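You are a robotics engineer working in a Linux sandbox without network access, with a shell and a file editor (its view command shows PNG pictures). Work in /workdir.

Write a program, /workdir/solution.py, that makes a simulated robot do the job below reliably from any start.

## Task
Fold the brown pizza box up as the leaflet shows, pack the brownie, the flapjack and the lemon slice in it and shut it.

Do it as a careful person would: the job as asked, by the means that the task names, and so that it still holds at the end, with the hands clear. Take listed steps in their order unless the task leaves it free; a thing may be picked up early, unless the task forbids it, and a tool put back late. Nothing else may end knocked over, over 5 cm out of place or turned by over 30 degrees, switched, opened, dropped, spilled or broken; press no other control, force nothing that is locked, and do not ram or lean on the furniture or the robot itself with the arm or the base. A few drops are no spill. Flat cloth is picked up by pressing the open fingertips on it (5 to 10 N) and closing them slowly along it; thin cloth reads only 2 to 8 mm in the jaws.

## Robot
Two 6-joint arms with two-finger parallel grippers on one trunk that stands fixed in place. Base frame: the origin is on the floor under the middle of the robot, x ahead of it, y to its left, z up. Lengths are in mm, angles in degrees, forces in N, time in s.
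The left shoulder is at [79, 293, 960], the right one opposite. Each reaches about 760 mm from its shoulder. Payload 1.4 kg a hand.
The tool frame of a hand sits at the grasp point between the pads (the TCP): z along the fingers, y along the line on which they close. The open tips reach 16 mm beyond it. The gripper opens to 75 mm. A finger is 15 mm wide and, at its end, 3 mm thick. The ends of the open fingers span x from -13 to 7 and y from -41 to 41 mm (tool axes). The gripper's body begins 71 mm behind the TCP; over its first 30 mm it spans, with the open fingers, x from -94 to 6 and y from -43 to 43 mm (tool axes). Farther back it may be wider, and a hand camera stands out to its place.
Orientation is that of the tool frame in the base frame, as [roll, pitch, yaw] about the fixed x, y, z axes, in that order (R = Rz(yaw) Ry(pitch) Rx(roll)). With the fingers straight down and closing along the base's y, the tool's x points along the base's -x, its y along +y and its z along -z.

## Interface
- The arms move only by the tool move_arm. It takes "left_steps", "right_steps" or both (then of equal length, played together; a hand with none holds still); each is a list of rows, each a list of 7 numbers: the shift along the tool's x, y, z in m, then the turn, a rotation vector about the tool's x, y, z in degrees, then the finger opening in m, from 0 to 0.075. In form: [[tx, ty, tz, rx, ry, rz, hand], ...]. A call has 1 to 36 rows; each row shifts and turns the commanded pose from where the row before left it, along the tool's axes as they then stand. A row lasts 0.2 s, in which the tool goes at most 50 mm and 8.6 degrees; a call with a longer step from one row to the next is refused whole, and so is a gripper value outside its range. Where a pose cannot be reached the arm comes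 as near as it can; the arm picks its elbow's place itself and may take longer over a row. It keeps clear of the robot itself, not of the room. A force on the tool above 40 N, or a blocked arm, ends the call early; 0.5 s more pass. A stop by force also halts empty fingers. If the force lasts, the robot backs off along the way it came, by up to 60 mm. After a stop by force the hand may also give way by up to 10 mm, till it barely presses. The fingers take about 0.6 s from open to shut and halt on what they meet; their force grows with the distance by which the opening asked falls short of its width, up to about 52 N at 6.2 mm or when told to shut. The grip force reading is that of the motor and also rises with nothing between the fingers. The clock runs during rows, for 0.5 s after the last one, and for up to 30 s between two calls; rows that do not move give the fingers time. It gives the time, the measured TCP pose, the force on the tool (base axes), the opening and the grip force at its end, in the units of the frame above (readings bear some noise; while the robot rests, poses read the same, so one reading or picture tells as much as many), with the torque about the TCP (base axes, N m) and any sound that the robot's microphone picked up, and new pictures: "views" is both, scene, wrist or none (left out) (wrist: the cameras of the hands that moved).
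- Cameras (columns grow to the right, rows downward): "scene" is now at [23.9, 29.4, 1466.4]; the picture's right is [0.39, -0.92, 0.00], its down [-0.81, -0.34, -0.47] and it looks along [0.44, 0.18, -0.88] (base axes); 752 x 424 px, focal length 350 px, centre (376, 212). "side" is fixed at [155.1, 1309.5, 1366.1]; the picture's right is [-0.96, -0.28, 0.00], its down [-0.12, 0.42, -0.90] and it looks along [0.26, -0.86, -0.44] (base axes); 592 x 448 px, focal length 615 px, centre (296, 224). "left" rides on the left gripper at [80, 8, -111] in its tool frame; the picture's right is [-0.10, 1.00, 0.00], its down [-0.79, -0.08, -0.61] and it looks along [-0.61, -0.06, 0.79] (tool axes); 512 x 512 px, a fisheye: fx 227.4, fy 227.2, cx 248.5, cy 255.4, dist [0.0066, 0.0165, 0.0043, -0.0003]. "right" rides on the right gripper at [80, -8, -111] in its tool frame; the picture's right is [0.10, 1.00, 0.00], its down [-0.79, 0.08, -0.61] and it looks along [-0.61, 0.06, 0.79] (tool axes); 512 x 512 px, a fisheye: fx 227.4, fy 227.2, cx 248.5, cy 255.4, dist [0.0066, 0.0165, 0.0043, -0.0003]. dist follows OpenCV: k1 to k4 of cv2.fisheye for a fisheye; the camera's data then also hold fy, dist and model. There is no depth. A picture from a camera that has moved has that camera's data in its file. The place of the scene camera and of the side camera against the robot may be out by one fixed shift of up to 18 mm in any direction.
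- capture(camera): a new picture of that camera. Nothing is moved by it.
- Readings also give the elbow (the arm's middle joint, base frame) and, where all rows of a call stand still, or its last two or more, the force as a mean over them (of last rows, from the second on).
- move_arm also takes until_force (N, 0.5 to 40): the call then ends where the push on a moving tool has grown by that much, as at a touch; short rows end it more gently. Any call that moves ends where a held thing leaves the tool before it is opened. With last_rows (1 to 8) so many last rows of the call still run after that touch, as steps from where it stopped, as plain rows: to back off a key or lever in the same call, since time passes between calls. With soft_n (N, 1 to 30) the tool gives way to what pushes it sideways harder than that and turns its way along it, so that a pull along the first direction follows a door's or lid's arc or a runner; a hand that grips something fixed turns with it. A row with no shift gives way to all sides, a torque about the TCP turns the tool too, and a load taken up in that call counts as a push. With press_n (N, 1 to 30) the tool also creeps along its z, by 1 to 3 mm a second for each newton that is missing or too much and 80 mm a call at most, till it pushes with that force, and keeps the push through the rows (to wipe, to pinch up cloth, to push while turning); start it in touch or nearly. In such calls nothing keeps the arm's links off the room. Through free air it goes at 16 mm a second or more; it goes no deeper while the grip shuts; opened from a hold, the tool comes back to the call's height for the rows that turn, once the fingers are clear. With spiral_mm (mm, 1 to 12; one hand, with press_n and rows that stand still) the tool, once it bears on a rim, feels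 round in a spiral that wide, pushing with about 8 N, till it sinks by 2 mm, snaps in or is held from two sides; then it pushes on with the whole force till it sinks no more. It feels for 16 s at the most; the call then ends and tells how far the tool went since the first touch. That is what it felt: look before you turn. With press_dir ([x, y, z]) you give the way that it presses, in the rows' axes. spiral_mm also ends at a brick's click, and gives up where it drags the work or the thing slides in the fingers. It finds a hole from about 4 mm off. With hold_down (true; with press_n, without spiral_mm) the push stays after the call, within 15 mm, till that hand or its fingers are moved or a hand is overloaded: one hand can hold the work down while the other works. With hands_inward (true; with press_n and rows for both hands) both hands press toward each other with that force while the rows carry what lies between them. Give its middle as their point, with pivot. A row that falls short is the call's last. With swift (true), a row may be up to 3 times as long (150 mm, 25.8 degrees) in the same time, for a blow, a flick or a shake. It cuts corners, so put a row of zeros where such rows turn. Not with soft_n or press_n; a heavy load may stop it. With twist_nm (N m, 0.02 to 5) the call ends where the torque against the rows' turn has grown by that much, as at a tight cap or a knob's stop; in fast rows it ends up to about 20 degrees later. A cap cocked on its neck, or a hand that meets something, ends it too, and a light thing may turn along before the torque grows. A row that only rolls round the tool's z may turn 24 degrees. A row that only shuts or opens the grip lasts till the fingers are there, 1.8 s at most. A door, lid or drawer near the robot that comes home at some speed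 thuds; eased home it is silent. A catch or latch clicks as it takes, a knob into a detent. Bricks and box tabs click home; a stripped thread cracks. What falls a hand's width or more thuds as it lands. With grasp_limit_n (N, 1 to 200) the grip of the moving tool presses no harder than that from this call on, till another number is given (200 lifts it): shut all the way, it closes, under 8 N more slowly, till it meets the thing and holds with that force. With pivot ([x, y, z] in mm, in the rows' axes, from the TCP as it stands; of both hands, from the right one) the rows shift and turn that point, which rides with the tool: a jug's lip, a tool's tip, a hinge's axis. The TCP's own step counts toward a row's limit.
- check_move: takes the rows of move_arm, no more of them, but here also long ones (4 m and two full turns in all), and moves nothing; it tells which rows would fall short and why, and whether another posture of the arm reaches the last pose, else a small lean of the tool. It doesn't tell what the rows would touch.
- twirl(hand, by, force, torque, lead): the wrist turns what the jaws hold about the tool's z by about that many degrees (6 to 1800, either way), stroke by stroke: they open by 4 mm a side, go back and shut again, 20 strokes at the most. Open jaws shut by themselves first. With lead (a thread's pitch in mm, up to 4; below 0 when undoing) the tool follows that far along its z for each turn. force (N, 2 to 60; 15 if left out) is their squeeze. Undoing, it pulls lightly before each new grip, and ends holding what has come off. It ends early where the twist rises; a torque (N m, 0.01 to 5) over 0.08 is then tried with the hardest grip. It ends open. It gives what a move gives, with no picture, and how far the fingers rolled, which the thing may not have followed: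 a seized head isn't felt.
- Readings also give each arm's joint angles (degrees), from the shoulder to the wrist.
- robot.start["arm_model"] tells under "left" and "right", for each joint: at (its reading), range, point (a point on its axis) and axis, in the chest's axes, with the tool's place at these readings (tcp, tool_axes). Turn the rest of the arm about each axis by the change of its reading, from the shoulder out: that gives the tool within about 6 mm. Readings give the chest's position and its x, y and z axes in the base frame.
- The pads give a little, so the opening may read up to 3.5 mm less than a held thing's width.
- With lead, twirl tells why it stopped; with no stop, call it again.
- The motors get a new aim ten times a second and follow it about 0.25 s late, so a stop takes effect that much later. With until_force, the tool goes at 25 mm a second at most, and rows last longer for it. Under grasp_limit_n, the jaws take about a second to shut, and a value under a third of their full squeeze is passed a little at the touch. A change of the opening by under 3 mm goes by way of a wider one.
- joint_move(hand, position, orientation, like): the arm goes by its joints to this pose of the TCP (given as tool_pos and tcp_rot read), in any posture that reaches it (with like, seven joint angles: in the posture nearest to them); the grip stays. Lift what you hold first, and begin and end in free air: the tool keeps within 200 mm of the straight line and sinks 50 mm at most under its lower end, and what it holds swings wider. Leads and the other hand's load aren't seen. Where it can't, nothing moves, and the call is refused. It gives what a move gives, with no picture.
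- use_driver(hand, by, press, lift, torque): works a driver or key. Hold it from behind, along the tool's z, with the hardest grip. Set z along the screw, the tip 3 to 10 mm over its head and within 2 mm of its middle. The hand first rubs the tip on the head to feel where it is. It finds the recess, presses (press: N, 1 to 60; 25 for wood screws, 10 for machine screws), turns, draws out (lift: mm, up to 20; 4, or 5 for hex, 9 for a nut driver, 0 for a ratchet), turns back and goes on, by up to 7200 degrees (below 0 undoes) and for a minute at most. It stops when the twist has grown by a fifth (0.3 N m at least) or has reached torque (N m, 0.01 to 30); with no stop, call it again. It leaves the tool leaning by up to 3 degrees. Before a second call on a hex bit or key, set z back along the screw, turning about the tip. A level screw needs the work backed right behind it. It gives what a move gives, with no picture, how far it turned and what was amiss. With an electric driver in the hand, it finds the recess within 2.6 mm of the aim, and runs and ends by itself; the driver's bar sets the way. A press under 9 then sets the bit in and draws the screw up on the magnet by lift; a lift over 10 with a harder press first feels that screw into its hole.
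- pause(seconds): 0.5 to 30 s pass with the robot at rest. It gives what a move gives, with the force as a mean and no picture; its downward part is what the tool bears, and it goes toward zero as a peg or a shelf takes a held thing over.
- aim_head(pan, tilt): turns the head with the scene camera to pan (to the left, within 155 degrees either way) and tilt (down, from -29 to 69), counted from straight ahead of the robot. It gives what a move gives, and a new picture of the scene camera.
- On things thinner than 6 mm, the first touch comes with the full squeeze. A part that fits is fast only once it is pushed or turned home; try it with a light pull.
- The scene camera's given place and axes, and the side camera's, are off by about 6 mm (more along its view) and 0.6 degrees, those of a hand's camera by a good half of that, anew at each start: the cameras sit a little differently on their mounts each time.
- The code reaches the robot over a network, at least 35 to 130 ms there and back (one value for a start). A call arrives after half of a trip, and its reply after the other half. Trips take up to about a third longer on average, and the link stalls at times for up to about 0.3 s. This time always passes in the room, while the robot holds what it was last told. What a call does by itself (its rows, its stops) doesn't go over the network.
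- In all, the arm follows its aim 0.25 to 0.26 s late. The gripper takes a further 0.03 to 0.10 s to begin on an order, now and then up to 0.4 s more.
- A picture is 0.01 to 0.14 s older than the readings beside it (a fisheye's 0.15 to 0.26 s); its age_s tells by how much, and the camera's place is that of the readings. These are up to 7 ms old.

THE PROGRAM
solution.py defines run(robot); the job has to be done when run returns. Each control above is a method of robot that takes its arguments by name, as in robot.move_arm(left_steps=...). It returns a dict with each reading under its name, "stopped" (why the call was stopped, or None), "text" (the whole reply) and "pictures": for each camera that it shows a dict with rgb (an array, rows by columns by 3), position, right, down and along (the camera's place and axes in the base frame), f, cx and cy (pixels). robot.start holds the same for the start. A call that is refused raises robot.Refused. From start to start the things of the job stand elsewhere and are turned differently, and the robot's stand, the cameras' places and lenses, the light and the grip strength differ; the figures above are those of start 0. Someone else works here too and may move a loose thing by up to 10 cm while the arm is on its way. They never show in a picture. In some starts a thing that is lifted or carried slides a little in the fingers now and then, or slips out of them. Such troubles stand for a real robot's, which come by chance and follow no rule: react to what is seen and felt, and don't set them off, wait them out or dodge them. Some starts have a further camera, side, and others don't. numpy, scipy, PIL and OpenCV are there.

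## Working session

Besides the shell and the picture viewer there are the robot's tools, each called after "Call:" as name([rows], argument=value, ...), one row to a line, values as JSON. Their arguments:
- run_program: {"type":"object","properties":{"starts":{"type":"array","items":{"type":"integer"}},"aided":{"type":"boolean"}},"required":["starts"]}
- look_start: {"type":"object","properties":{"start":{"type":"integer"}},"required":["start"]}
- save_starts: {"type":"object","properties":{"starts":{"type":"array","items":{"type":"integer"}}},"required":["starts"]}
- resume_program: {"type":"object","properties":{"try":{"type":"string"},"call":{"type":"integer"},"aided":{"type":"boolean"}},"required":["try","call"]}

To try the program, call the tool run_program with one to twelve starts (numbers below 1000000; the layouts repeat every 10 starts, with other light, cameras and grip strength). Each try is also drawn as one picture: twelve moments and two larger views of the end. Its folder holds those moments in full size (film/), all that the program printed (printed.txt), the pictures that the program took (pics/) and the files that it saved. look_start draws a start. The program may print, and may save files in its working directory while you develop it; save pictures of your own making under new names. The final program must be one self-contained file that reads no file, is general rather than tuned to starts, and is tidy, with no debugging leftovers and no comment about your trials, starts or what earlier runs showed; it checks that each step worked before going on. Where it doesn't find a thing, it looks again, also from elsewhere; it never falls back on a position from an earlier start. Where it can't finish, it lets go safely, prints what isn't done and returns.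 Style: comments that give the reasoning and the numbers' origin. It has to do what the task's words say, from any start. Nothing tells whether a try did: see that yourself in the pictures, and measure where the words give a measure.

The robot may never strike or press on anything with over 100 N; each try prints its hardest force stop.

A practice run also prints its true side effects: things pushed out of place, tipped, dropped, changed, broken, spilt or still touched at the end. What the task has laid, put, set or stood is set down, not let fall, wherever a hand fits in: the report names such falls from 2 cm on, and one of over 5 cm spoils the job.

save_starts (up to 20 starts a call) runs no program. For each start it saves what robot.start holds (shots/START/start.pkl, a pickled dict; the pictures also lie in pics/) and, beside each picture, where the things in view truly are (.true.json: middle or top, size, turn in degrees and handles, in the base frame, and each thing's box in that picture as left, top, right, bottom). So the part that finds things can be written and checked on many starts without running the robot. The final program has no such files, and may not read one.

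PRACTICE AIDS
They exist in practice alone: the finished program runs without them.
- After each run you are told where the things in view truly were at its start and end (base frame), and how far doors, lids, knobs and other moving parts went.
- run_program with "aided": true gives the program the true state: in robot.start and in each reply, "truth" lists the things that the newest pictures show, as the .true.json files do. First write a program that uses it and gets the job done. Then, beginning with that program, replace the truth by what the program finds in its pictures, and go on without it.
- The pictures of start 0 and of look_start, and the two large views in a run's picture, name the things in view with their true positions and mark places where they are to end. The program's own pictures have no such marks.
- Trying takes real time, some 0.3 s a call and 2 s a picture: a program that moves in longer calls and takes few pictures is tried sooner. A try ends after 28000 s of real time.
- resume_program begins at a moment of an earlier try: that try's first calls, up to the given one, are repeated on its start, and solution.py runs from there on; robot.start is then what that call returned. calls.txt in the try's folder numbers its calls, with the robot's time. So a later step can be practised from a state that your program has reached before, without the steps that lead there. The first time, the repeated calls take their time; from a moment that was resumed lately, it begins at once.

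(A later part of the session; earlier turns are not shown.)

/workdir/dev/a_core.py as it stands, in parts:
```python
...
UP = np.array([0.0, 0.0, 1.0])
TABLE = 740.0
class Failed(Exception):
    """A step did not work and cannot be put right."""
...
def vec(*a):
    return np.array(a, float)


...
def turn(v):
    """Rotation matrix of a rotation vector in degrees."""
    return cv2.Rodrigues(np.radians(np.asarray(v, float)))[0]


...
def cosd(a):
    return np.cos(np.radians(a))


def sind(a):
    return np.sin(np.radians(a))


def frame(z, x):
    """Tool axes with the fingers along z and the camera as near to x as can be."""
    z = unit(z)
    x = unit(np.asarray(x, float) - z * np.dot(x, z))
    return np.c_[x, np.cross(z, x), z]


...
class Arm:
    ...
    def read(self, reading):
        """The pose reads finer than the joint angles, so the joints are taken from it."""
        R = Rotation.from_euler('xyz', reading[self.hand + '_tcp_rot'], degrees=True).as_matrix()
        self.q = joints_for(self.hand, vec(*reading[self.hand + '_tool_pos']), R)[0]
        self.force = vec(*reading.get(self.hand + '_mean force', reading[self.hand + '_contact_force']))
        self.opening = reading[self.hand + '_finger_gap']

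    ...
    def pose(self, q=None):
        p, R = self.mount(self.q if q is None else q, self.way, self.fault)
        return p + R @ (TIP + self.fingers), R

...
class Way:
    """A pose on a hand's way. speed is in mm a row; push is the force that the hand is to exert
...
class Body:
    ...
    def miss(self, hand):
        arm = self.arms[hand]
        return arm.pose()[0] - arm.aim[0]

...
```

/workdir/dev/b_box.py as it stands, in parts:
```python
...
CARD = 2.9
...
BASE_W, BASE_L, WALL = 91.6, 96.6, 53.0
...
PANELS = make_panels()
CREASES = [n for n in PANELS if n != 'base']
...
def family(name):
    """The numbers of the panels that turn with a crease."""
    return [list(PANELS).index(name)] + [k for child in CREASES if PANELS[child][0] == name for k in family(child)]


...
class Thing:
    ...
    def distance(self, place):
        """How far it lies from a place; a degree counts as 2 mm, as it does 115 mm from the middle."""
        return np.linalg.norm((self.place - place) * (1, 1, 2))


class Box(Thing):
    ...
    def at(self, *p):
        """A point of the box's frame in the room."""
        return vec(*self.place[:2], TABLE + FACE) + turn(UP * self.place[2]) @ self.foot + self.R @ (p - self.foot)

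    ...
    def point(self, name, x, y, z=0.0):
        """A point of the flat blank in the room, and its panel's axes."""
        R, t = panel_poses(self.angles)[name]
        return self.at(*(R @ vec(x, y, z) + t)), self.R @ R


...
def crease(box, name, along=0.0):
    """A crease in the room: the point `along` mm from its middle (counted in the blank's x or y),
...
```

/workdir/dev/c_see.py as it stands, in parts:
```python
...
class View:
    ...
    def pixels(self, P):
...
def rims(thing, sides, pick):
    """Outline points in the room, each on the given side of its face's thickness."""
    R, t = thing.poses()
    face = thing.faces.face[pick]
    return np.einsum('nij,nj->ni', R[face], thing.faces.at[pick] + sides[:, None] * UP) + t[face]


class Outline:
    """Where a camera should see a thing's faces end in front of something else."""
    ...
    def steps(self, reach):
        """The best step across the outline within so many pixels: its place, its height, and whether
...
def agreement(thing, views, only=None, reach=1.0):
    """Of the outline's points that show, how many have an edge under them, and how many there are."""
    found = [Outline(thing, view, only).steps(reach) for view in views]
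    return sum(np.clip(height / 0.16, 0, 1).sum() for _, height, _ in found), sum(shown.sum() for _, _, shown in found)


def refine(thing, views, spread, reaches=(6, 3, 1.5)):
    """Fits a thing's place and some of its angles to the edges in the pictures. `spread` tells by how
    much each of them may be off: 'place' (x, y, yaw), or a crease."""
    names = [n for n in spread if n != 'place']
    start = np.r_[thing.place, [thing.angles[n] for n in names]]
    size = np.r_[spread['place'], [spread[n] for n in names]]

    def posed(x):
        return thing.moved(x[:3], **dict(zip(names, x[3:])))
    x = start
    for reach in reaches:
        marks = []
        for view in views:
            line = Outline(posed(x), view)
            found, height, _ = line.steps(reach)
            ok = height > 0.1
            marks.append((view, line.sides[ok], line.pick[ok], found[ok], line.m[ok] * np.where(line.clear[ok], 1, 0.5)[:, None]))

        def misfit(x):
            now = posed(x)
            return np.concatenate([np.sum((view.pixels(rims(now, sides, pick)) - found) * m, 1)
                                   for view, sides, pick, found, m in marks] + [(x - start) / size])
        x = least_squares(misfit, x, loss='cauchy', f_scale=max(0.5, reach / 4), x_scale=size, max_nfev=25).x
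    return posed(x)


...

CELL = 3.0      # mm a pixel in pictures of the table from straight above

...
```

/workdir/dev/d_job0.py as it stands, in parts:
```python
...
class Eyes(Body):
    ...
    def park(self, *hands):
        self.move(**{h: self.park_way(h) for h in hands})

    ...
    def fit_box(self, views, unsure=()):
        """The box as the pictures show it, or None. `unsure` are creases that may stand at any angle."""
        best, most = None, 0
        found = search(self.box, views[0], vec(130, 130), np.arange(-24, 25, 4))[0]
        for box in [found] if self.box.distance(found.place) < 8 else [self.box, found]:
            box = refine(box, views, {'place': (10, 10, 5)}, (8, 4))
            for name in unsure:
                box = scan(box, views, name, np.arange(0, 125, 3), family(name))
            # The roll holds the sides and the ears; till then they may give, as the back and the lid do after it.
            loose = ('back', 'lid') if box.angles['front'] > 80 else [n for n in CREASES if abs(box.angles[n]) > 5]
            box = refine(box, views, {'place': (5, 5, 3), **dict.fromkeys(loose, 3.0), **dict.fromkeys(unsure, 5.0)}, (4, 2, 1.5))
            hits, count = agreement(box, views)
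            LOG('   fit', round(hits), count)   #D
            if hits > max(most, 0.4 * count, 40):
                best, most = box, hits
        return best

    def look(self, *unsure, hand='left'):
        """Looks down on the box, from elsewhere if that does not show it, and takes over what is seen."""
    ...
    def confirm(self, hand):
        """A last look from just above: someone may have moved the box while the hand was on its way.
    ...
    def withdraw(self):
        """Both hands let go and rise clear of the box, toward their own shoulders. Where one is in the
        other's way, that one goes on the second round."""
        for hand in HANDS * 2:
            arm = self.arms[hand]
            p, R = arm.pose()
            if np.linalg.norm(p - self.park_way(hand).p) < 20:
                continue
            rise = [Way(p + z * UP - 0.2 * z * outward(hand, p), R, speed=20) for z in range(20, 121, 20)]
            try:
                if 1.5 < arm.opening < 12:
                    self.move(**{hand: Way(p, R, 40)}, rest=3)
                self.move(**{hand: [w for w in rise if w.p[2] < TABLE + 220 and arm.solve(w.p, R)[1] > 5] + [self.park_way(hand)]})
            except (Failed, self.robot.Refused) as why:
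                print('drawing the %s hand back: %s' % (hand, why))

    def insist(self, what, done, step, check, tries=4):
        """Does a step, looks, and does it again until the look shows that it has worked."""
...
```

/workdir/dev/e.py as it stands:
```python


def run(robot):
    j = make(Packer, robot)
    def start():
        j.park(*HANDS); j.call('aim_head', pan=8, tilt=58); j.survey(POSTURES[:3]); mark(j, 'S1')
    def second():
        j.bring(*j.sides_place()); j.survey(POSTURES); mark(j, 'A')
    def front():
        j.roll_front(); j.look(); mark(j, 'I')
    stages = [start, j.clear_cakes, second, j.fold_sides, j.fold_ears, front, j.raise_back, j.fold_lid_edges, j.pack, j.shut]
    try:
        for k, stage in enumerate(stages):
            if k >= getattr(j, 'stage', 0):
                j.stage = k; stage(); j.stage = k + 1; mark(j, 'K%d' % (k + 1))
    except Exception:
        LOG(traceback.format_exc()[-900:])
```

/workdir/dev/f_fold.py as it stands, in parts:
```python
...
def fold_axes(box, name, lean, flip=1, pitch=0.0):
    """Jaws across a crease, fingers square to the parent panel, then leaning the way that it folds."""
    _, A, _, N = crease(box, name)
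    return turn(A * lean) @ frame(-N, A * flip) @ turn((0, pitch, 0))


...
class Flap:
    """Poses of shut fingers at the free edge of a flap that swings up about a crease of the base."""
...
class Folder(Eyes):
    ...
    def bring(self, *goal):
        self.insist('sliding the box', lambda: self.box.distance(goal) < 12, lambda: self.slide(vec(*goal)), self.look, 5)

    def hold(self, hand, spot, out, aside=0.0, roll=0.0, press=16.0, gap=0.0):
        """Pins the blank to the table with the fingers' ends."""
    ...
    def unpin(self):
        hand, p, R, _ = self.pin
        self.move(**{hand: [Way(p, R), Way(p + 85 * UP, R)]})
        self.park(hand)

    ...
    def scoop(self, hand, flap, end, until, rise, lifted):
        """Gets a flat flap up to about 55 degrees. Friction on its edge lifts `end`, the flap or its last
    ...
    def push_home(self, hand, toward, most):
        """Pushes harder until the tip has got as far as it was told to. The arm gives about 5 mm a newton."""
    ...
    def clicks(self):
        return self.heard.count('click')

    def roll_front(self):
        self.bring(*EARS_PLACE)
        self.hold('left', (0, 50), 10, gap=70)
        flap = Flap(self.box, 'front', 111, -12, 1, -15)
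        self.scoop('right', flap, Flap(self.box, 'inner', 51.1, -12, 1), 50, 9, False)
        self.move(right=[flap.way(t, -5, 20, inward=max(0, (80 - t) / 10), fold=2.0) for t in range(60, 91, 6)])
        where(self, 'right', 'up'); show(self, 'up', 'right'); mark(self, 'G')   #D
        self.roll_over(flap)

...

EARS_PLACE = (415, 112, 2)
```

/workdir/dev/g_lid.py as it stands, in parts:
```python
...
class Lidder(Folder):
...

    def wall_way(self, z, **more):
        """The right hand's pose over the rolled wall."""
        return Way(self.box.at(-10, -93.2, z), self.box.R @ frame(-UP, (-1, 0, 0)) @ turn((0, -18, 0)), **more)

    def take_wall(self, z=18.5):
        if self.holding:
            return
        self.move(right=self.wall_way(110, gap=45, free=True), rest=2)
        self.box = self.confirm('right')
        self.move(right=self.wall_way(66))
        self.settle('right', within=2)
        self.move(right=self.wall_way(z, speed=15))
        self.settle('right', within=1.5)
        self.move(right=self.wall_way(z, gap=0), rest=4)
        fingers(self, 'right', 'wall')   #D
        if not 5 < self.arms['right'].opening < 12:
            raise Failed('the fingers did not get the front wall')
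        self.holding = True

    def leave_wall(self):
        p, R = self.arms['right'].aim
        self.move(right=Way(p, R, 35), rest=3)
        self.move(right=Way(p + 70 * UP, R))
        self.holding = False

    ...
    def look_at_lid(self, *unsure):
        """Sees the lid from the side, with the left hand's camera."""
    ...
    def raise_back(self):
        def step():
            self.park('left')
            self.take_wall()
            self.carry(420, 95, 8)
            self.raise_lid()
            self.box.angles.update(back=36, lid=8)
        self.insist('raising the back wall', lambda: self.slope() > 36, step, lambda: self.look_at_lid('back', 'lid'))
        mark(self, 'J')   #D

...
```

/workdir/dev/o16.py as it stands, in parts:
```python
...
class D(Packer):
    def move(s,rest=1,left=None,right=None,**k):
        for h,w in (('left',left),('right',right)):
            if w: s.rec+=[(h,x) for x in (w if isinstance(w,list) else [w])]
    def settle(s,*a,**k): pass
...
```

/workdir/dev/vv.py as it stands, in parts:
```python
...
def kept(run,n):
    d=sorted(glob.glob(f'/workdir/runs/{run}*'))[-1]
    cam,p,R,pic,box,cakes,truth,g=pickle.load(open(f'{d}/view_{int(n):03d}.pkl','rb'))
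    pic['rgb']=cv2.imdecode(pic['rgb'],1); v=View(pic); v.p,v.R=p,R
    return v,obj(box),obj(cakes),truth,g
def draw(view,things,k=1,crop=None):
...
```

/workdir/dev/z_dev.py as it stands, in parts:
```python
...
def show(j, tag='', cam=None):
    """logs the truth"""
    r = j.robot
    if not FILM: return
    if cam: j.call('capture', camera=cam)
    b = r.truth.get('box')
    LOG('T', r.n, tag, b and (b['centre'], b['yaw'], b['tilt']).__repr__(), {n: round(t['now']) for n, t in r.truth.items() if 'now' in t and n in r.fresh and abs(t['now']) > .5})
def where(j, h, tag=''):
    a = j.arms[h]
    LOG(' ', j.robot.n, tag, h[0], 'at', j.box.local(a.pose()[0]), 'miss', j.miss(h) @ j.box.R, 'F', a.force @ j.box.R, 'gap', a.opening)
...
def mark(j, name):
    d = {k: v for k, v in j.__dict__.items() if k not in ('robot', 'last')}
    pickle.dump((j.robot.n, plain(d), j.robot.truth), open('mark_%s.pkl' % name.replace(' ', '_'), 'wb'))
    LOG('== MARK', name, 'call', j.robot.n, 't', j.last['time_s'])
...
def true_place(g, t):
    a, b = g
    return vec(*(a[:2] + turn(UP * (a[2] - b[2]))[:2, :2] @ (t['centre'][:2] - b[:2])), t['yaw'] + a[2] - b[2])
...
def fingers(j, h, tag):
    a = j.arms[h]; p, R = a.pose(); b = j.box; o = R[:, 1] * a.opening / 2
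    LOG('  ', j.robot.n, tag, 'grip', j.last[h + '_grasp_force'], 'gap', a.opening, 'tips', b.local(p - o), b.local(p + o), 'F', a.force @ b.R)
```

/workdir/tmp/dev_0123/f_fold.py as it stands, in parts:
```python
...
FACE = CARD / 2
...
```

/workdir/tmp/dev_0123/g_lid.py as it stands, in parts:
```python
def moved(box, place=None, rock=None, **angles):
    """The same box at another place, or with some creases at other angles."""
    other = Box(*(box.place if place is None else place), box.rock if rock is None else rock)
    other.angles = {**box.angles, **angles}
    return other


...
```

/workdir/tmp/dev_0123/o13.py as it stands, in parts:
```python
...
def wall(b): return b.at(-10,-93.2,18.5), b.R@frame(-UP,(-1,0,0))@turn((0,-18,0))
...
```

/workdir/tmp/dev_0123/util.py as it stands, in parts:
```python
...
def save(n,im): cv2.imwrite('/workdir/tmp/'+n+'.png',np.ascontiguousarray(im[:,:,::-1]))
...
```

```bash
cd /workdir; ls runs/070_start13 runs/070_start13/film | head -40; cat dev/vw | head -30; cat dev/vv.py
```

```text
runs/070_start13:
calls.txt
film
film.png
log.txt
mark_A.pkl
mark_G.pkl
mark_H.pkl
mark_K1.pkl
mark_K2.pkl
mark_K3.pkl
mark_K4.pkl
mark_K5.pkl
mark_S1.pkl
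mark_back_ear.pkl
mark_front_ear.pkl
mark_side+.pkl
mark_side-.pkl
pics
printed.txt
solution.py
view_004.pkl
view_006.pkl
view_008.pkl
view_010.pkl
view_013.pkl
view_015.pkl
view_017.pkl
view_019.pkl
view_022.pkl
view_024.pkl
view_026.pkl
view_028.pkl
view_034.pkl
view_037.pkl
view_039.pkl
view_041.pkl
view_043.pkl
view_045.pkl
view_047.pkl
#!/usr/bin/env python3
# vw RUN [-c x0,y0,x1,y1] [-k scale] [-n cols] names|all|cam : sheet of a run's pictures
import sys,glob,os,cv2,numpy as np
a=sys.argv[1:]; run=sorted(glob.glob('/workdir/runs/*'))[-1] if a[0]=='.' else sorted(glob.glob(f'/workdir/runs/{a[0]}*'))[-1]; a=a[1:]
crop=None;k=1;n=3
while a and a[0][0]=='-':
    if a[0]=='-c': crop=list(map(int,a[1].split(',')))
    if a[0]=='-k': k=float(a[1])
    if a[0]=='-n': n=int(a[1])
    a=a[2:]
fs=[]
for x in a: fs+=sorted(glob.glob(f'{run}/film/*.png')) if x=='film' else sorted(glob.glob(f'{run}/pics/{int(x):03d}_*.png')) if x.isdigit() else [f for f in sorted(glob.glob(f'{run}/pics/*{x}*.png')) if '/000_' not in f]
ims=[]
for f in fs:
    im=cv2.imread(f)
    if 'left' in f or 'right' in f: im=im[::-1,::-1]
    if crop: im=im[crop[1]:crop[3],crop[0]:crop[2]]
    im=cv2.resize(np.ascontiguousarray(im),None,fx=k,fy=k,interpolation=cv2.INTER_CUBIC if k>1 else cv2.INTER_AREA)
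    im=(255*(im/max(np.percentile(im,99),1)).clip(0,1)**.8).astype(np.uint8)
    cv2.putText(im,os.path.basename(f)[:-4],(3,14),0,.5,(0,255,255),1); ims.append(im)
H=max(i.shape[0] for i in ims);W=max(i.shape[1] for i in ims)
ims=[np.pad(i,((0,H-i.shape[0]),(0,W-i.shape[1]),(0,0))) for i in ims]; n=min(n,len(ims))
while len(ims)%n: ims.append(ims[0]*0)
cv2.imwrite('/workdir/tmp/a.png',np.vstack([np.hstack(ims[i:i+n]) for i in range(0,len(ims),n)])); print(run,[os.path.basename(f)[:-4] for f in fs])
# vv.py RUN n n n ... : draws kept views with the model of that moment
exec(''.join(open('/workdir/dev/'+f).read() for f in ['a_core.py','b_box.py','c_see.py','d_job0.py','z_dev.py']))
import glob,sys
from util import save,grid
LOG=print
def kept(run,n):
    d=sorted(glob.glob(f'/workdir/runs/{run}*'))[-1]
    cam,p,R,pic,box,cakes,truth,g=pickle.load(open(f'{d}/view_{int(n):03d}.pkl','rb'))
    pic['rgb']=cv2.imdecode(pic['rgb'],1); v=View(pic); v.p,v.R=p,R
    return v,obj(box),obj(cakes),truth,g
def draw(view,things,k=1,crop=None):
    im=(255*(view.rgb/np.percentile(view.rgb,99)).clip(0,1)**.8).astype(np.uint8)
    im=cv2.resize(im,None,fx=k,fy=k,interpolation=cv2.INTER_CUBIC)
    for t in things:
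        L=Outline(t,view); f,h,s=L.steps(1.5)
        for uv,hh,ss in zip(L.uv,h,s): cv2.circle(im,tuple(((uv+.5)*k-.5).round().astype(int).tolist()),0 if k<2 else 1,(0,255,0) if hh>.1 else (255,0,0) if ss else (0,0,255),-1)
    if 'dist' in view.lens: im=im[::-1,::-1]
    else: im=im[:,120:632]; im=np.pad(im,((0,88),(0,0),(0,0))) if k==1 else im
    return np.ascontiguousarray(im if crop is None else im[crop[1]*k:crop[3]*k,crop[0]*k:crop[2]*k])
if __name__=='__main__' and sys.argv[0]=='vv.py':
    ims=[]
    for n in sys.argv[2:]:
        v,b,c,t,g=kept(sys.argv[1],n); im=draw(v,[b]); cv2.putText(im,n,(3,14),0,.5,(255,255,0),1); ims.append(im)
    save('a',grid(ims,min(3,len(ims))))
```

View /workdir/runs/070_start18/film.png

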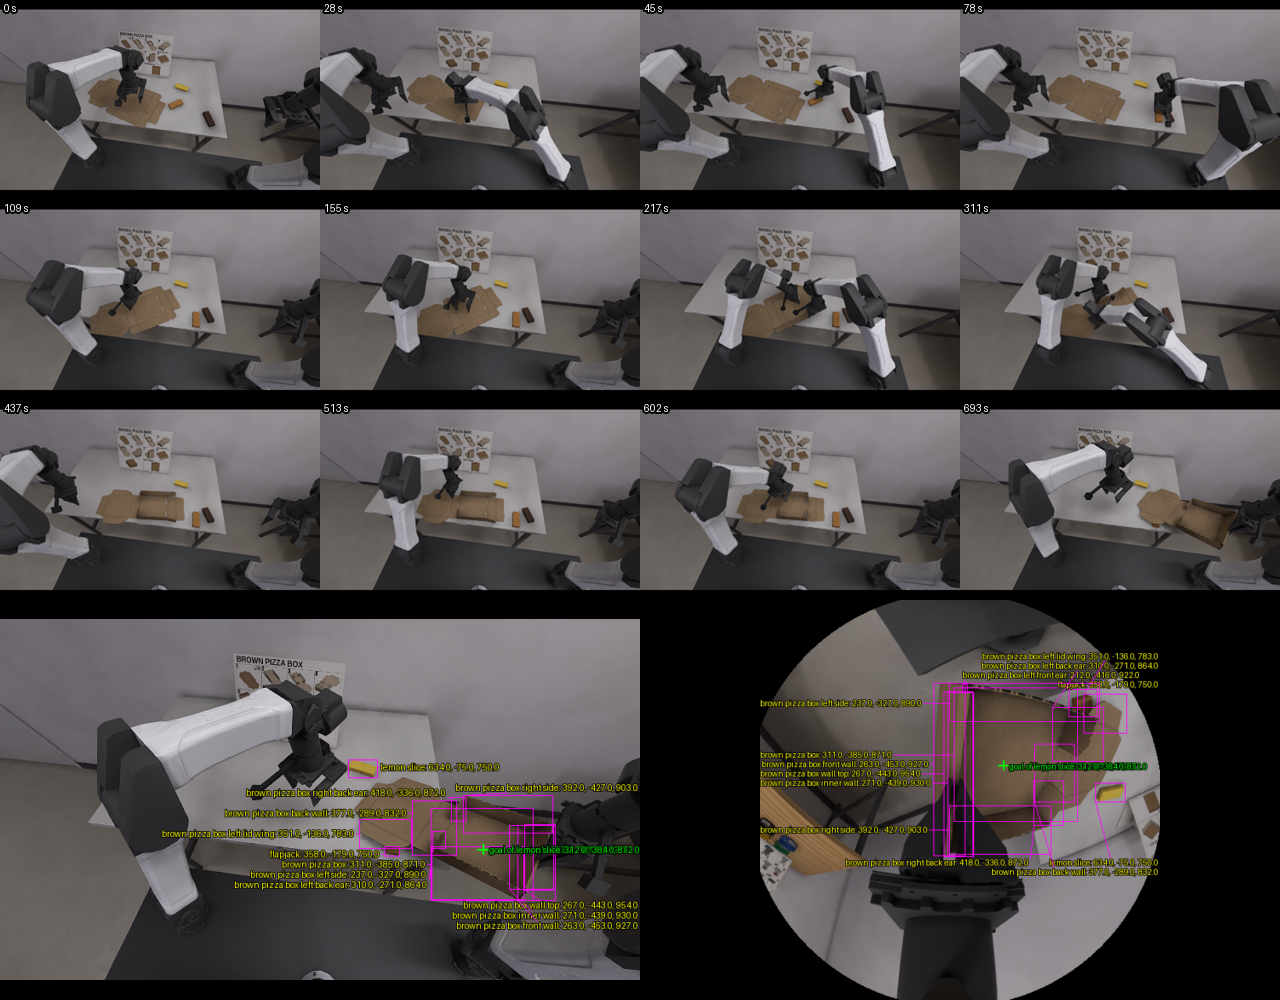

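```bash
cd /workdir; for f in runs/*/log.txt; do if grep -q -E "squeez" $f; then echo "== $f"; sed "s/  */ /g; s/\[ /[/g; s/ \]/]/g; s/'//g; s/\.0\b//g" $f | grep -E -A1 " low |squeez|heard" | grep -v "^--" | sed -E 's/(side.|front ear.|back ear.): [0-9]+,? ?//g' | cut -c1-170 | head -9; fi; done | tail -75
```

```text
== runs/052_start4/log.txt
 188 squeezed grip 18.6 gap 11 tips [-13.3 -94.8 50.3] [-13.2 -83.9 51.] z [13.5 6.6 -98.9] F [0.1 -0.3 11.1] lag [0.3 4.3 -1.3 -1.8 3.2 -0.4]
T 189 ([428, 109, 741], 3, 0) {front: 90, top: 26, inner: 126, }
== runs/053_start4/log.txt
 188 squeezed grip 22.5 gap 11.3 tips [-11.5 -95.9 44.1] [-11.4 -84.6 44.5] z [13.6 2.8 -99.] F [0.2 0.7 8.7] lag [-0.1 2. 1.8 -3.8 1.6 -0.5]
T 189 ([428, 109, 741], 3, 0) {front: 90, top: 40, inner: 124, }
== runs/054_start4/log.txt
 221 squeezed grip 42.7 gap 0 tips [-14.4 -92.3 6.5] [-14.4 -92.3 6.5] z [12.5 2.6 -99.2] F [4. 3.6 -1.9] lag [-0.3 -1.2 -1.2 1.5 1.7 -0.3]
T 222 ([423, 106, 741], 5, 0) {}
== runs/059_start4/log.txt
 228 squeezed grip 17.7 gap 9.8 tips [-12.7 -74. 29.7] [-12.8 -64.2 30.6] z [13.8 10. -98.5] F [2.5 5.1 4.6] lag [-1.2 0.5 0.8 0.8 4.6 -1.]
T 229 ([425, 156, 741], 8, 0) {front: 60, top: 26, }
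== runs/060_start4/log.txt
 231 squeezed grip 22 gap 13.1 tips [-10.1 -87.6 23.2] [-10.2 -74.5 24.] z [13.7 6.4 -98.9] F [1.4 2.1 0.6] lag [-0.6 -0.6 0.5 0.9 3.1 -0.4]
T 232 ([425, 117, 741], 6, 0) {front: 89, top: 74, inner: 98, }
== runs/061_start4/log.txt
 224 low grip 15.5 gap 21.3 tips [-13.4 -91.8 17.] [-13.4 -70.5 17.8] z [12.1 3.6 -99.2] F [-4.8 -5.1 13.9] lag [0.5 4.9 1.6 -1.1 3. 0.5]
T 225 ([424, 112, 741], 5, 0) {front: 89, top: 97, inner: 63, }
 226 squeezed grip 55 gap 8.5 tips [-9.6 -88.9 19.2] [-9.7 -80.4 19.6] z [14.3 4.5 -98.9] F [4. 3.3 3.2] lag [-0.3 -0. 0.9 -0.4 2. -0.1]
T 227 ([427, 115, 744], 6, 2) {back: -2, front: 90, top: 74, inner: 107, }
== runs/069_start5/log.txt
 259 low grip 13.9 gap 21.2 tips [-17. -93.8 16.2] [-17. -72.7 17.1] F [-4. -4.7 13.7]
 260 squeezed grip 47.9 gap 15.4 tips [-15.1 -92.3 19.4] [-15.1 -76.9 20.3] F [3.2 2.2 3.5]
== MARK H call 260 t 591.4
 # 449 [heard: click, click]
 fit 535 595
== runs/070_start10/log.txt
 251 low grip 19.3 gap 22.4 tips [-17.2 -94.4 12.9] [-17.2 -72. 13.9] F [-3.9 -5.5 11.9]
 252 squeezed grip 52.2 gap 8.3 tips [-14.2 -89.6 15.4] [-14.3 -81.3 15.8] F [3.6 2.9 2.7]
== MARK H call 252 t 582.7
 # 256 [heard: click, click]
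 256 on top grip 40 gap 0 tips [-17. -85.5 55.4] [-17. -85.5 55.4] F [-1. -1.3 5.5]
== runs/070_start13/log.txt
 209 low grip 9 gap 21.1 tips [-13. -89.7 16.3] [-12.8 -68.6 17.3] F [-5.5 -5.1 13.3]
 210 squeezed grip 51.8 gap 2.4 tips [-4.7 -65.9 36.] [-4.7 -63.6 36.3] F [0.2 2.7 6.3]
== MARK H call 210 t 501.5
== runs/070_start18/log.txt
 294 low grip 14.4 gap 22.4 tips [-12. -93.8 13.8] [-12.1 -71.4 14.8] F [-4.9 -5.8 12.5]
 295 squeezed grip 40.3 gap 16.2 tips [-10.2 -91.1 15.7] [-10.3 -74.9 16.7] F [3. 1.6 2.4]
== MARK H call 295 t 660.9
```

```bash
cd /workdir/dev; python3 - <<'E'
s=open('c_see.py').read()
a=s.index('def refine('); b=s.index('CELL = 3.0')
s=s[:a]+'''def refine(thing, views, spread, reaches=(6, 3, 1.5), only=None):
    """Fits a thing's place and some of its angles to the edges in the pictures. `spread` tells by how
    much each of them may be off: 'place' (x, y, yaw), or a crease."""
    names = [n for n in spread if n != 'place']
    start = np.r_[thing.place, [thing.angles[n] for n in names]]
    size = np.r_[spread['place'], [spread[n] for n in names]]

    def posed(x):
        return thing.moved(x[:3], **dict(zip(names, x[3:])))
    x = start
    for reach in reaches:
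        marks = []
        for view in views:
            line = Outline(posed(x), view, only)
            found, height, _ = line.steps(reach)
            ok = height > 0.1
            marks.append((view, line.sides[ok], line.pick[ok], found[ok], line.m[ok] * np.where(line.clear[ok], 1, 0.5)[:, None]))

        def misfit(x):
            now = posed(x)
            return np.concatenate([np.sum((view.pixels(rims(now, sides, pick)) - found) * m, 1)
                                   for view, sides, pick, found, m in marks] + [(x - start) / size])
        x = least_squares(misfit, x, loss='cauchy', f_scale=max(0.5, reach / 4), x_scale=size, max_nfev=25).x
    return posed(x)


def scan(box, views, name):
    """Tries a crease at all angles, the front and the back wall together with the creases that hang on
    them. The likeliest few are fitted, and that is kept whose edges are then best seen."""
    tries = {'front': [dict(front=a, top=b / 2, inner=b / 2) for a in range(0, 91, 6) for b in range(0, 181, 12)],
             'back': [dict(back=a, lid=b) for a in range(0, 96, 6) for b in range(0, 97, 4)]
             }.get(name, [{name: a} for a in range(0, 125, 3)])

    def merit(box, reach=1.5):
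        hits, count = agreement(box, views, family(name), reach)
        return hits - 0.45 * count
    boxes = [box.moved(**angles) for angles in tries]
    if len(tries[0]) > 1:
        spread = {'place': (3, 3, 2), **dict.fromkeys(tries[0], 5.0)}
        boxes = [refine(b, views, spread, (4, 2)) for b in [box] + sorted(boxes, key=lambda b: merit(b, 4))[-5:]]
    return max(boxes, key=merit)


'''+s[b:]
open('c_see.py','w').write(s)
s=open('d_job0.py').read()
s=s.replace("""        for box in [found] if self.box.distance(found.place) < 8 else [self.box, found]:
            box = refine(box, views, {'place': (10, 10, 5)}, (8, 4))
            for name in unsure:
                box = scan(box, views, name, np.arange(0, 125, 3), family(name))
""","""        sure = [k for k in range(len(PANELS)) if not any(k in family(name) for name in unsure)]
        for box in [found] if self.box.distance(found.place) < 8 else [self.box, found]:
            box = refine(box, views, {'place': (10, 10, 5)}, (8, 4), sure)
            for name in unsure:
                box = scan(box, views, name)
""")
s=s.replace("""                if 1.5 < arm.opening < 12:
                    self.move(**{hand: Way(p, R, 40)}, rest=3)""","""                if arm.opening > arm.gap + 1:
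                    self.move(**{hand: Way(p, R, min(arm.opening + 30, 75))}, rest=3)""")
open('d_job0.py','w').write(s)
s=open('g_lid.py').read()
s=s.replace("self.look_at_lid('back', 'lid')","self.look_at_lid('back')")
open('g_lid.py','w').write(s)

s=open('f_fold.py').read()
a=s.index('    def roll_front(self):'); b=s.index('EARS_PLACE = ')
s=s[:a]+'''    def curl(self):
        return self.box.angles['top'] + self.box.angles['inner']

    def raise_front(self):
        """Stands the front wall against the ears, by the far edge of the strip that hangs on it."""
        box, flap = self.box, Flap(self.box, 'front', 111, -12, 1, -15)
        first, last = 60, 90
        if box.angles['front'] + self.curl() < 40:
            self.scoop('right', flap, Flap(box, 'inner', 51.1, -12, 1), 50, 9, box.angles['front'] + self.curl() > 15)
        else:      # it has sprung back from an earlier go, and stands in an arch
            edge = box.point('inner', -12, -207.6)[0] - flap.C
            flap = Flap(box, 'front', np.linalg.norm(edge), -12, 1, -15)
            first = np.degrees(np.arctan2(edge[2], edge @ flap.O))
            last = first + 90 - box.angles['front']
            self.move(right=[flap.way(first, -5, 15, off=28, z=50, free=True), flap.way(first, -5, 15, off=28, speed=15)])
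        self.move(right=[flap.way(t, -5, 22, inward=max(0, (80 - t) / 10), fold=2.0) for t in np.linspace(first, last, 7)])
        where(self, 'right', 'up'); show(self, 'up', 'right'); mark(self, 'G')   #D

    def roll_over(self):
        """One finger's back leads the inner wall over; the jaws open so that the other stays outside the front wall."""
        (C, A, O, _), arm = crease(self.box, 'front', -12), self.arms['right']

        def way(t):
            d, n = turn(A * t) @ UP, turn(A * t) @ -O
            # The finger starts low on the 51 mm strip, as the soft arm may run ahead and off its edge.
            lead = C + WALL * UP + 6.9 * turn(A * t / 2) @ UP + np.interp(t, (30, 75), (29, 37)) * d - FACE * n
            tilt = np.interp(t, (0, 60, 90, 120, 160), (-5, -25, -25, -14, 0))
            inward = turn(A * tilt) @ -O
            lead = lead - np.interp(t, (70, 110), (3, 0)) * inward
            gap = max(((C - lead) @ O + FACE) / cosd(tilt) + np.interp(t, (10, 45, 88, 115), (0, 15, 15, 0)), 0)
            push = np.interp(t, (0, 15, 70), (2, 4.4, 5.2)) * (max(cosd(t), 0.1) * -O - 1.15 * sind(t) * UP)
            return Way(lead - gap / 2 * inward, fold_axes(self.box, 'front', tilt, 1, np.interp(t, (60, 150), (-15, -7.5))), gap, push=push)
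        for part in np.array_split(np.arange(7.5, 151, 7.5), 5):
            if part[-1] > self.curl():
                self.move(right=[way(t) for t in part if t > self.curl()])
                if part[-1] > 80:
                    self.push_home('right', -UP, 8)
                fingers(self, 'right', part[-1]); show(self, '', 'right')   #D
                if part[-1] == 60 and self.miss('right') @ O > 11:
                    raise Failed('the finger slipped off the inner wall')
            if part[-1] == 90:
                self.unpin()
        # The tabs have to ride over the floor, and that takes the whole grip at the inner wall's very edge.
        # With 32 mm between them the fingers get down there before the tabs touch.
        for _ in range(3):
            p, R = arm.pose()[0], way(180).R
            p = vec(*(p - (32 - arm.opening) / 2 * O)[:2], TABLE + CARD + 1)
            self.move(right=Way(p, R, 32, speed=4, push=-7 * UP), rest=2)
            self.push_home('right', -UP, 8)
            fingers(self, 'right', 'low'); show(self, '', 'right')   #D
            self.move(right=[Way(p, R, push=-UP), Way(p + 6 * O, R, 18, speed=2), Way(p + 10 * O, R, 0)], rest=7)
            fingers(self, 'right', 'squeezed'); show(self, '', 'right'); mark(self, 'H')   #D
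            if arm.opening < 11:
                break
        if not 6 < arm.opening < 11:
            raise Failed('the inner wall did not close on the ears')
        self.box.angles.update({'front': 90, 'top': 80, 'inner': 100}, **{n: 90 for n in CREASES if 'side' in n or 'ear' in n})

    def lock_roll(self):
        """Begins with the roll in the jaws, which tells exactly where it is. The shut fingers are then
        set across its top and bear down till both tabs have clicked into their slots."""
        arm, Y = self.arms['right'], self.box.R[:, 1]
        p, R = arm.pose()
        top, across = vec(*p[:2], TABLE + 58) + Y, frame(-UP, -Y) @ turn((12, 0, 0))
        self.move(right=Way(p, R, 45), rest=3)
        self.move(right=[Way(top + 45 * UP, R), Way(top + 45 * UP, across, 0), Way(top + 8 * UP, across)])
        self.settle('right', within=1)
        if arm.opening > 1:
            raise Failed('the inner wall has sprung up again')
        self.move(right=[Way(top, across, speed=3), Way(top, across, push=-4 * UP)])
        fingers(self, 'right', 'on top')   #D
        top = arm.pose()[0]
        for force in (12, 19, 25):
            self.move(right=Way(top, across, push=-force * UP), rest=6)
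            fingers(self, 'right', force)   #D
            if self.clicks() > 1:
                break
        self.move(right=[Way(top, across), Way(top + 45 * UP, across)])
        self.park('right')

    def wall_way(self, z, **more):
        """The right hand's pose over the rolled wall."""
        return Way(self.box.at(-10, -93.2, z), self.box.R @ frame(-UP, (-1, 0, 0)) @ turn((0, -18, 0)), **more)

    def grip_wall(self, z):
        self.move(right=self.wall_way(110, gap=45, free=True), rest=2)
        self.box = self.confirm('right')
        self.move(right=self.wall_way(66))
        self.settle('right', within=2)
        self.move(right=self.wall_way(z, speed=15))
        self.settle('right', within=1.5)
        self.move(right=self.wall_way(z, gap=0), rest=4)
        fingers(self, 'right', 'wall')   #D
        if not 5 < self.arms['right'].opening < 12:
            raise Failed('the fingers did not get the front wall')

    def fold_front(self):
        def step():
            if self.curl() > 165:
                self.grip_wall(8)
            else:
                self.bring(*EARS_PLACE)
                self.hold('left', (0, 50), 10, gap=70)
                self.raise_front()
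                self.roll_over()
            self.lock_roll()
        self.insist('locking the front wall', lambda: self.clicks() > 1 and self.curl() > 165, step,
                    lambda: self.look() if self.clicks() > 1 else self.look('front'), 5)


'''+s[b:]
open('f_fold.py','w').write(s)

s=open('g_lid.py').read()
a=s.index('    def wall_way('); b=s.index('    def leave_wall')
s=s[:a]+'''    def take_wall(self, z=18.5):
        if not self.holding:
            self.grip_wall(z)
            self.holding = True

'''+s[b:]
open('g_lid.py','w').write(s)
s=open('e.py').read()
s=s.replace("""    def front():
        j.roll_front(); j.look(); mark(j, 'I')
""","").replace("j.fold_ears, front,","j.fold_ears, j.fold_front,")
open('e.py','w').write(s)
s=open('dry').read()
s=s.replace("{'take_wall','roll_over','lock_roll'} else 2","{'grip_wall','roll_over'} else 0 if 'lock_roll' in fs() else 2")
open('dry','w').write(s)
E
cat > v4.py <<'E'
# offline: fit_box with unsure creases on kept views, from wrong presets
exec(open('vv.py').read().split("if __name__")[0])
import time
LOG=lambda *a:None
def test(run,n,unsure,preset):
    v,b,c,t,g=kept(run,n); j=object.__new__(Eyes); j.box=b.moved(**preset); t0=time.time()
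    r=j.fit_box([v],unsure)
    names={'front':('front','top','inner'),'back':('back','lid')}.get(unsure[0],unsure)
    print(run,n,preset,'->',r and ({k:round(r.angles[k]) for k in names},(r.place-true_place(g,t['box'])).round()),'true',{k:round(t[k]['now']) for k in names if k in t},'%.1fs'%(time.time()-t0))
if __name__=='__main__':
  for a in sys.argv[1:]:
    run,n,u,*p=a.split(':'); test(run,int(n),u.split(','),{x.split('=')[0]:float(x.split('=')[1]) for x in p})
E
../lg 070_start10 | grep -E "^V" | cut -c1-40 | tr '\n' ';' | sed 's/\[[^;]*;/;/g'
```

```text
V 22 found brownie ;V 24 found flapjack ;V 26 found lemon slice ;V 28 hover flapjack ;V 44 found flapjack ;V 52 look ;V 61 look ;V 122 look ;V 149 look ;V 158 look ;V 167 look ;V 190 look ;V 213 look ;V 262 look ;V 281 lid ;V 284 lid ;V 297 lid ;V 300 lid ;V 311 lid ;V 314 lid ;V 326 lid ;V 332 look ;V 335 found brownie ;V 337 found flapjack ;V 339 found lemon slice ;V 341 hover brownie ;V 363 look ;V 364 inside brownie ;V 366 hover flapjack ;V 386 look ;V 387 inside flapjack ;V 389 hover lemon slice ;V 396 look ;V 399 found lemon slice ;V 401 hover lemon slice ;V 420 look ;V 421 inside lemon slice ;V 434 lid ;V 467 lid ;
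```

```bash
cd /workdir/dev; ../lg 070_start10 | grep -E "^V (281|284|326|434|467)"; python3 v4.py 070_start10:213:front:front=90:top=80:inner=100 070_start10:261:front:front=0:top=0:inner=0 070_start10:281:back 070_start10:281:back:back=0:lid=0 070_start10:281:back:back=90:lid=90  070_start10:434:back:back=90:lid=90 070_start10:467:back 070_start10:467:back:back=40:lid=10 069:486:back:back=40:lid=10 2>&1 | tail -20; ls ../runs/070_start10/view_{21,26,46}* ../runs/069*/view_48*
```

```text
V 281 lid [415.8 93. 7.8] err [-2.7 0.1 -0.8] front 90/90 top 78/82 inner 102/99 back 33/ lid 15/ flap 0/1 side+ 90/89 fe+ 90/90 be+ 90/86 side- 90/89 fe- 90/90 be- 90/90
V 284 lid [435.5 38.6 45.8] err [-6.6 4.8 0.2] front 90/90 top 78/82 inner 102/99 back 40/38 lid 8/ flap 0/1 side+ 90/89 fe+ 90/90 be+ 90/86 side- 90/89 fe- 90/90 be- 90/90
V 326 lid [435.1 95.8 -12.5] err [-0.4 3.9 -0.1] front 90/90 top 78/81 inner 102/99 back 37/36 lid 7/ flap 80/ side+ 90/89 fe+ 90/90 be+ 90/86 wing+ 92/ side- 90/89 fe- 90/90 be- 90/90 wing- 90/90
V 434 lid [414.7 89.2 5.6] err [-1.8 0.2 -0.] front 90/90 top 78/82 inner 102/99 back 31/ lid 13/ flap 80/69 side+ 90/89 fe+ 90/90 be+ 90/86 wing+ 92/ side- 90/89 fe- 90/90 be- 90/90 wing- 90/90
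V 467 lid [417. 93.2 5.1] err [-2.4 8.2 -0.5] front 90/ top 78/81 inner 102/ back 96/90 lid 83/92 flap 90/88 side+ 90/90 fe+ 90/ be+ 90/90 wing+ 92/90 side- 90/90 fe- 90/90 be- 90/90 wing- 90/90
070_start10 213 {'front': 90.0, 'top': 80.0, 'inner': 100.0} -> ({'front': 1, 'top': 41, 'inner': 47}, array([ 3.,  2., -0.])) true {'front': 0, 'top': 0, 'inner': 0} 1.2s
Traceback (most recent call last):
  File "/workdir/dev/v4.py", line 12, in <module>
    run,n,u,*p=a.split(':'); test(run,int(n),u.split(','),{x.split('=')[0]:float(x.split('=')[1]) for x in p})
                             ~~~~^^^^^^^^^^^^^^^^^^^^^^^^^^^^^^^^^^^^^^^^^^^^^^^^^^^^^^^^^^^^^^^^^^^^^^^^^^^^^
  File "/workdir/dev/v4.py", line 6, in test
    v,b,c,t,g=kept(run,n); j=object.__new__(Eyes); j.box=b.moved(**preset); t0=time.time()
              ~~~~^^^^^^^
  File "<string>", line 8, in kept
FileNotFoundError: [Errno 2] No such file or directory: '/workdir/runs/070_start10/view_261.pkl'
../runs/069_start5/view_485.pkl
../runs/069_start5/view_486.pkl
../runs/070_start10/view_213.pkl
../runs/070_start10/view_216.pkl
../runs/070_start10/view_262.pkl
../runs/070_start10/view_266.pkl
../runs/070_start10/view_467.pkl
```

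```bash
cd /workdir/dev; python3 v4.py  070_start10:262:front:front=0:top=0:inner=0 070_start10:281:back 070_start10:281:back:back=0:lid=0 070_start10:281:back:back=90:lid=90  070_start10:434:back:back=90:lid=90 070_start10:467:back 070_start10:467:back:back=40:lid=10 069:486:back:back=40:lid=10 2>&1 | tail -20; python3 vv.py 070_start10 213 281 467
```

```text
070_start10 262 {'front': 0.0, 'top': 0.0, 'inner': 0.0} -> ({'front': 88, 'top': 35, 'inner': 29}, array([4., 3., 0.])) true {'front': 90, 'top': 81, 'inner': 98} 2.4s
070_start10 281 {} -> ({'back': 33, 'lid': 15}, array([-3.,  0., -1.])) true {} 4.0s
070_start10 281 {'back': 0.0, 'lid': 0.0} -> ({'back': 33, 'lid': 15}, array([-3.,  0., -1.])) true {} 2.2s
070_start10 281 {'back': 90.0, 'lid': 90.0} -> ({'back': 33, 'lid': 15}, array([-3.,  0., -1.])) true {} 4.2s
070_start10 434 {'back': 90.0, 'lid': 90.0} -> ({'back': 31, 'lid': 13}, array([-2.,  0., -0.])) true {} 2.0s
070_start10 467 {} -> ({'back': 96, 'lid': 82}, array([-2.,  8., -0.])) true {'back': 90, 'lid': 92} 2.0s
070_start10 467 {'back': 40.0, 'lid': 10.0} -> ({'back': 96, 'lid': 82}, array([-2.,  8., -0.])) true {'back': 90, 'lid': 92} 2.2s
069 486 {'back': 40.0, 'lid': 10.0} -> ({'back': 89, 'lid': 88}, array([ 1.,  1., -0.])) true {'back': 88, 'lid': 94} 2.0s
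```

View /workdir/tmp/a.png

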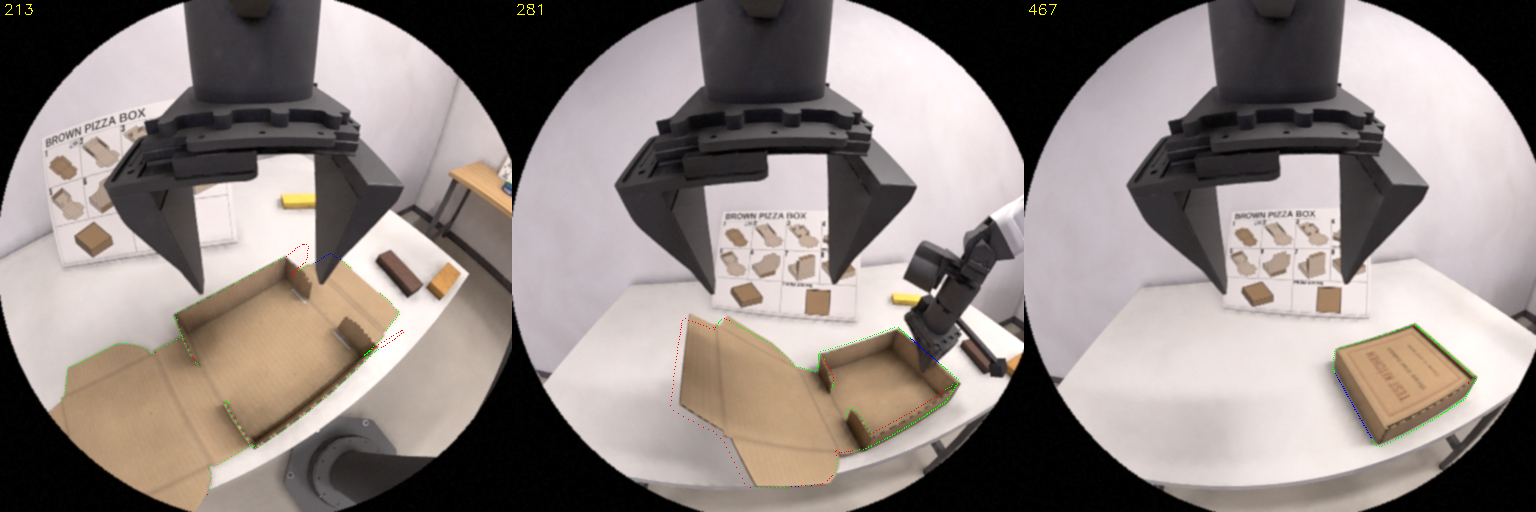

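```bash
cd /workdir/dev; python3 - <<'E'
s=open('c_see.py').read()
s=s.replace("""    tries = {'front': [dict(front=a, top=b / 2, inner=b / 2) for a in range(0, 91, 6) for b in range(0, 181, 12)],
""","""    # Unless the inner wall is right in, the front wall springs back by 40 degrees or more.
    tries = {'front': [dict(front=a, top=b / 2, inner=b / 2) for a in range(0, 51, 5) for b in range(0, 121, 10)]
             + [dict(front=90, top=80, inner=100)],
""")
s=s.replace("for b in [box] + sorted(boxes","for b in sorted(boxes")
open('c_see.py','w').write(s)
E
python3 v4.py "070_start10:213:front:front=90:top=80:inner=100:front ear+=88:front ear-=88"  070_start10:262:front:front=0:top=0:inner=0 070_start10:281:back 070_start10:467:back; ../mkall; ./dry 0 4
```

```text
070_start10 213 {'front': 90.0, 'top': 80.0, 'inner': 100.0, 'front ear+': 88.0, 'front ear-': 88.0} -> ({'front': 2, 'top': 41, 'inner': 47}, array([ 2.,  2., -0.])) true {'front': 0, 'top': 0, 'inner': 0} 0.8s
070_start10 262 {'front': 0.0, 'top': 0.0, 'inner': 0.0} -> ({'front': 88, 'top': 80, 'inner': 100}, array([4., 3., 0.])) true {'front': 90, 'top': 81, 'inner': 98} 1.4s
070_start10 281 {} -> ({'back': 33, 'lid': 15}, array([-3.,  0., -1.])) true {} 3.9s
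070_start10 467 {} -> ({'back': 96, 'lid': 82}, array([-2.,  8., -0.])) true {'back': 90, 'lid': 92} 1.9s
0  f>330,-260 b>387,40 f>414,-25 l~520,-190 l>401,7
4  f>387,40 b>414,-25 l~518,-180 l>401,7
right run:1888 start:1881 6 L0 [397. 103. 891.] [ 54.  52.  46.  65. 110.  48.]
apart fold_ears:1196 push_ear:1165 32 L4 row 20
apart fold_ears:1196 push_ear:1168 39 L4 row 0
left fold_wing:1428 bend:1400 9 L0 [ 239.   89. 1017.] [55.  2. 90. 79. 97. -4.]
left fold_wing:1428 bend:1413 9 L4 [ 249.   98. 1020.] [47.  2. 89. 79. 90.  2.]
left fold_lid_edges:1447 look_at_lid:1357 12 L4 [ 270.  121. 1022.] [40. -1. 92. 76. 90.  2.]
right start:1881 park:822 10 L4 [ 258. -460.  977.] [-34.   4.  98.  78.  90. -27.]
plate bring:1035 slide:1027 32 L4 row 8
right run:1888 second:1883 12 L4 [372. 159. 901.] [ 64.  50.  53.  54. 102. -57.]
```

```bash
cd /workdir/dev; cat > /workdir/tmp/q.py <<'E'
exec(open('vv.py').read().split("if __name__")[0])
v,b,c,t,g=kept('070_start10',213); j=object.__new__(Eyes); b=b.moved(**{'front ear+':88,'front ear-':88}); j.box=b
b=j.fit_box([v],('front',)); ims=[]
for f,a,i in ((0,0,0),(2,41,47),(0,10,10)):
    x=b.moved(front=f,top=a,inner=i); x=refine(x,[v],{'place':(3,3,2),'front':5,'top':5,'inner':5},(4,2)); print(x.angles['front'],x.angles['top'],x.angles['inner'],agreement(x,[v],family('front'),1.5),agreement(x,[v],family('front'),4)); ims.append(draw(v,[x],3,(270,220,440,380)))
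save('a',np.hstack(ims))
E
cp /workdir/tmp/q.py q_.py; python3 q_.py
```

```text
   fit 263 275
1.165441727740905 -1.0885664718709067 -0.6934141473317077 (34.0, 34) (34.0, 34)
1.8786849450985457 40.931236677432395 46.95294327316903 (40.0, 45) (40.0, 45)
1.5250523974945625 -11.12874577231014 9.881558404780682 (34.0, 34) (34.0, 34)
```

View /workdir/tmp/a.png

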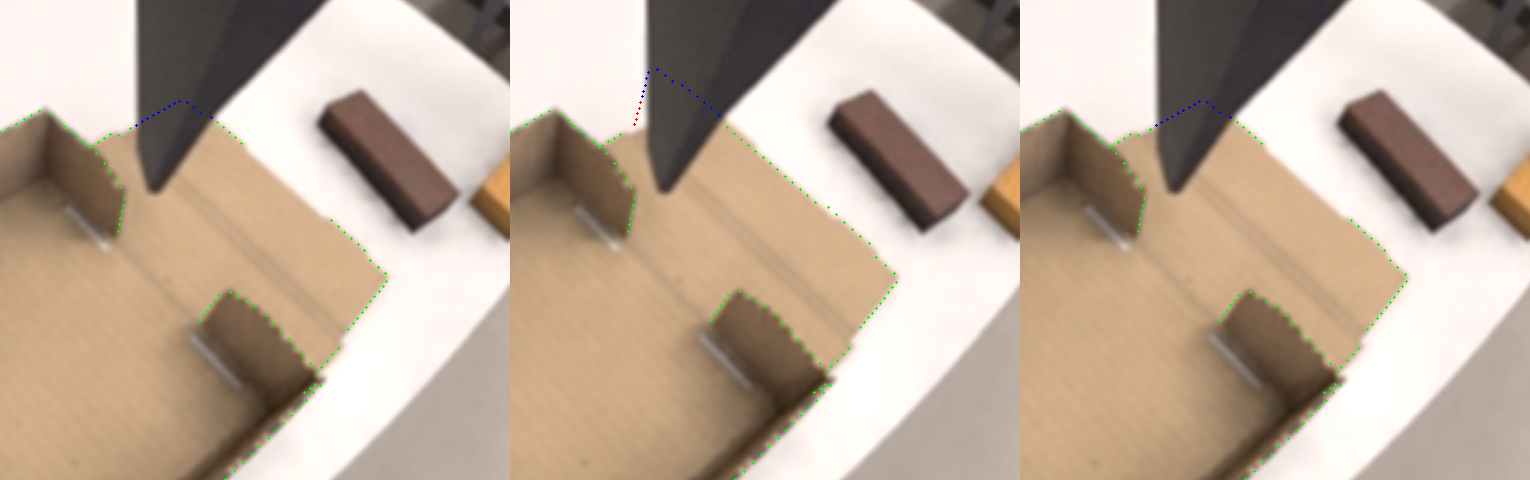

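```bash
cd /workdir/dev; sed -i "s/else self.look('front'), 5)/else self.look('front', hand='right'), 5)/" f_fold.py; ../mkall; ./dry 3 | head -3
```

```text
3  f>387,40 l>414,-25 b~342,-270 b>401,7
apart fold_ears:1196 push_ear:1165 32 L3 row 20
apart fold_ears:1196 push_ear:1168 39 L3 row 0
```

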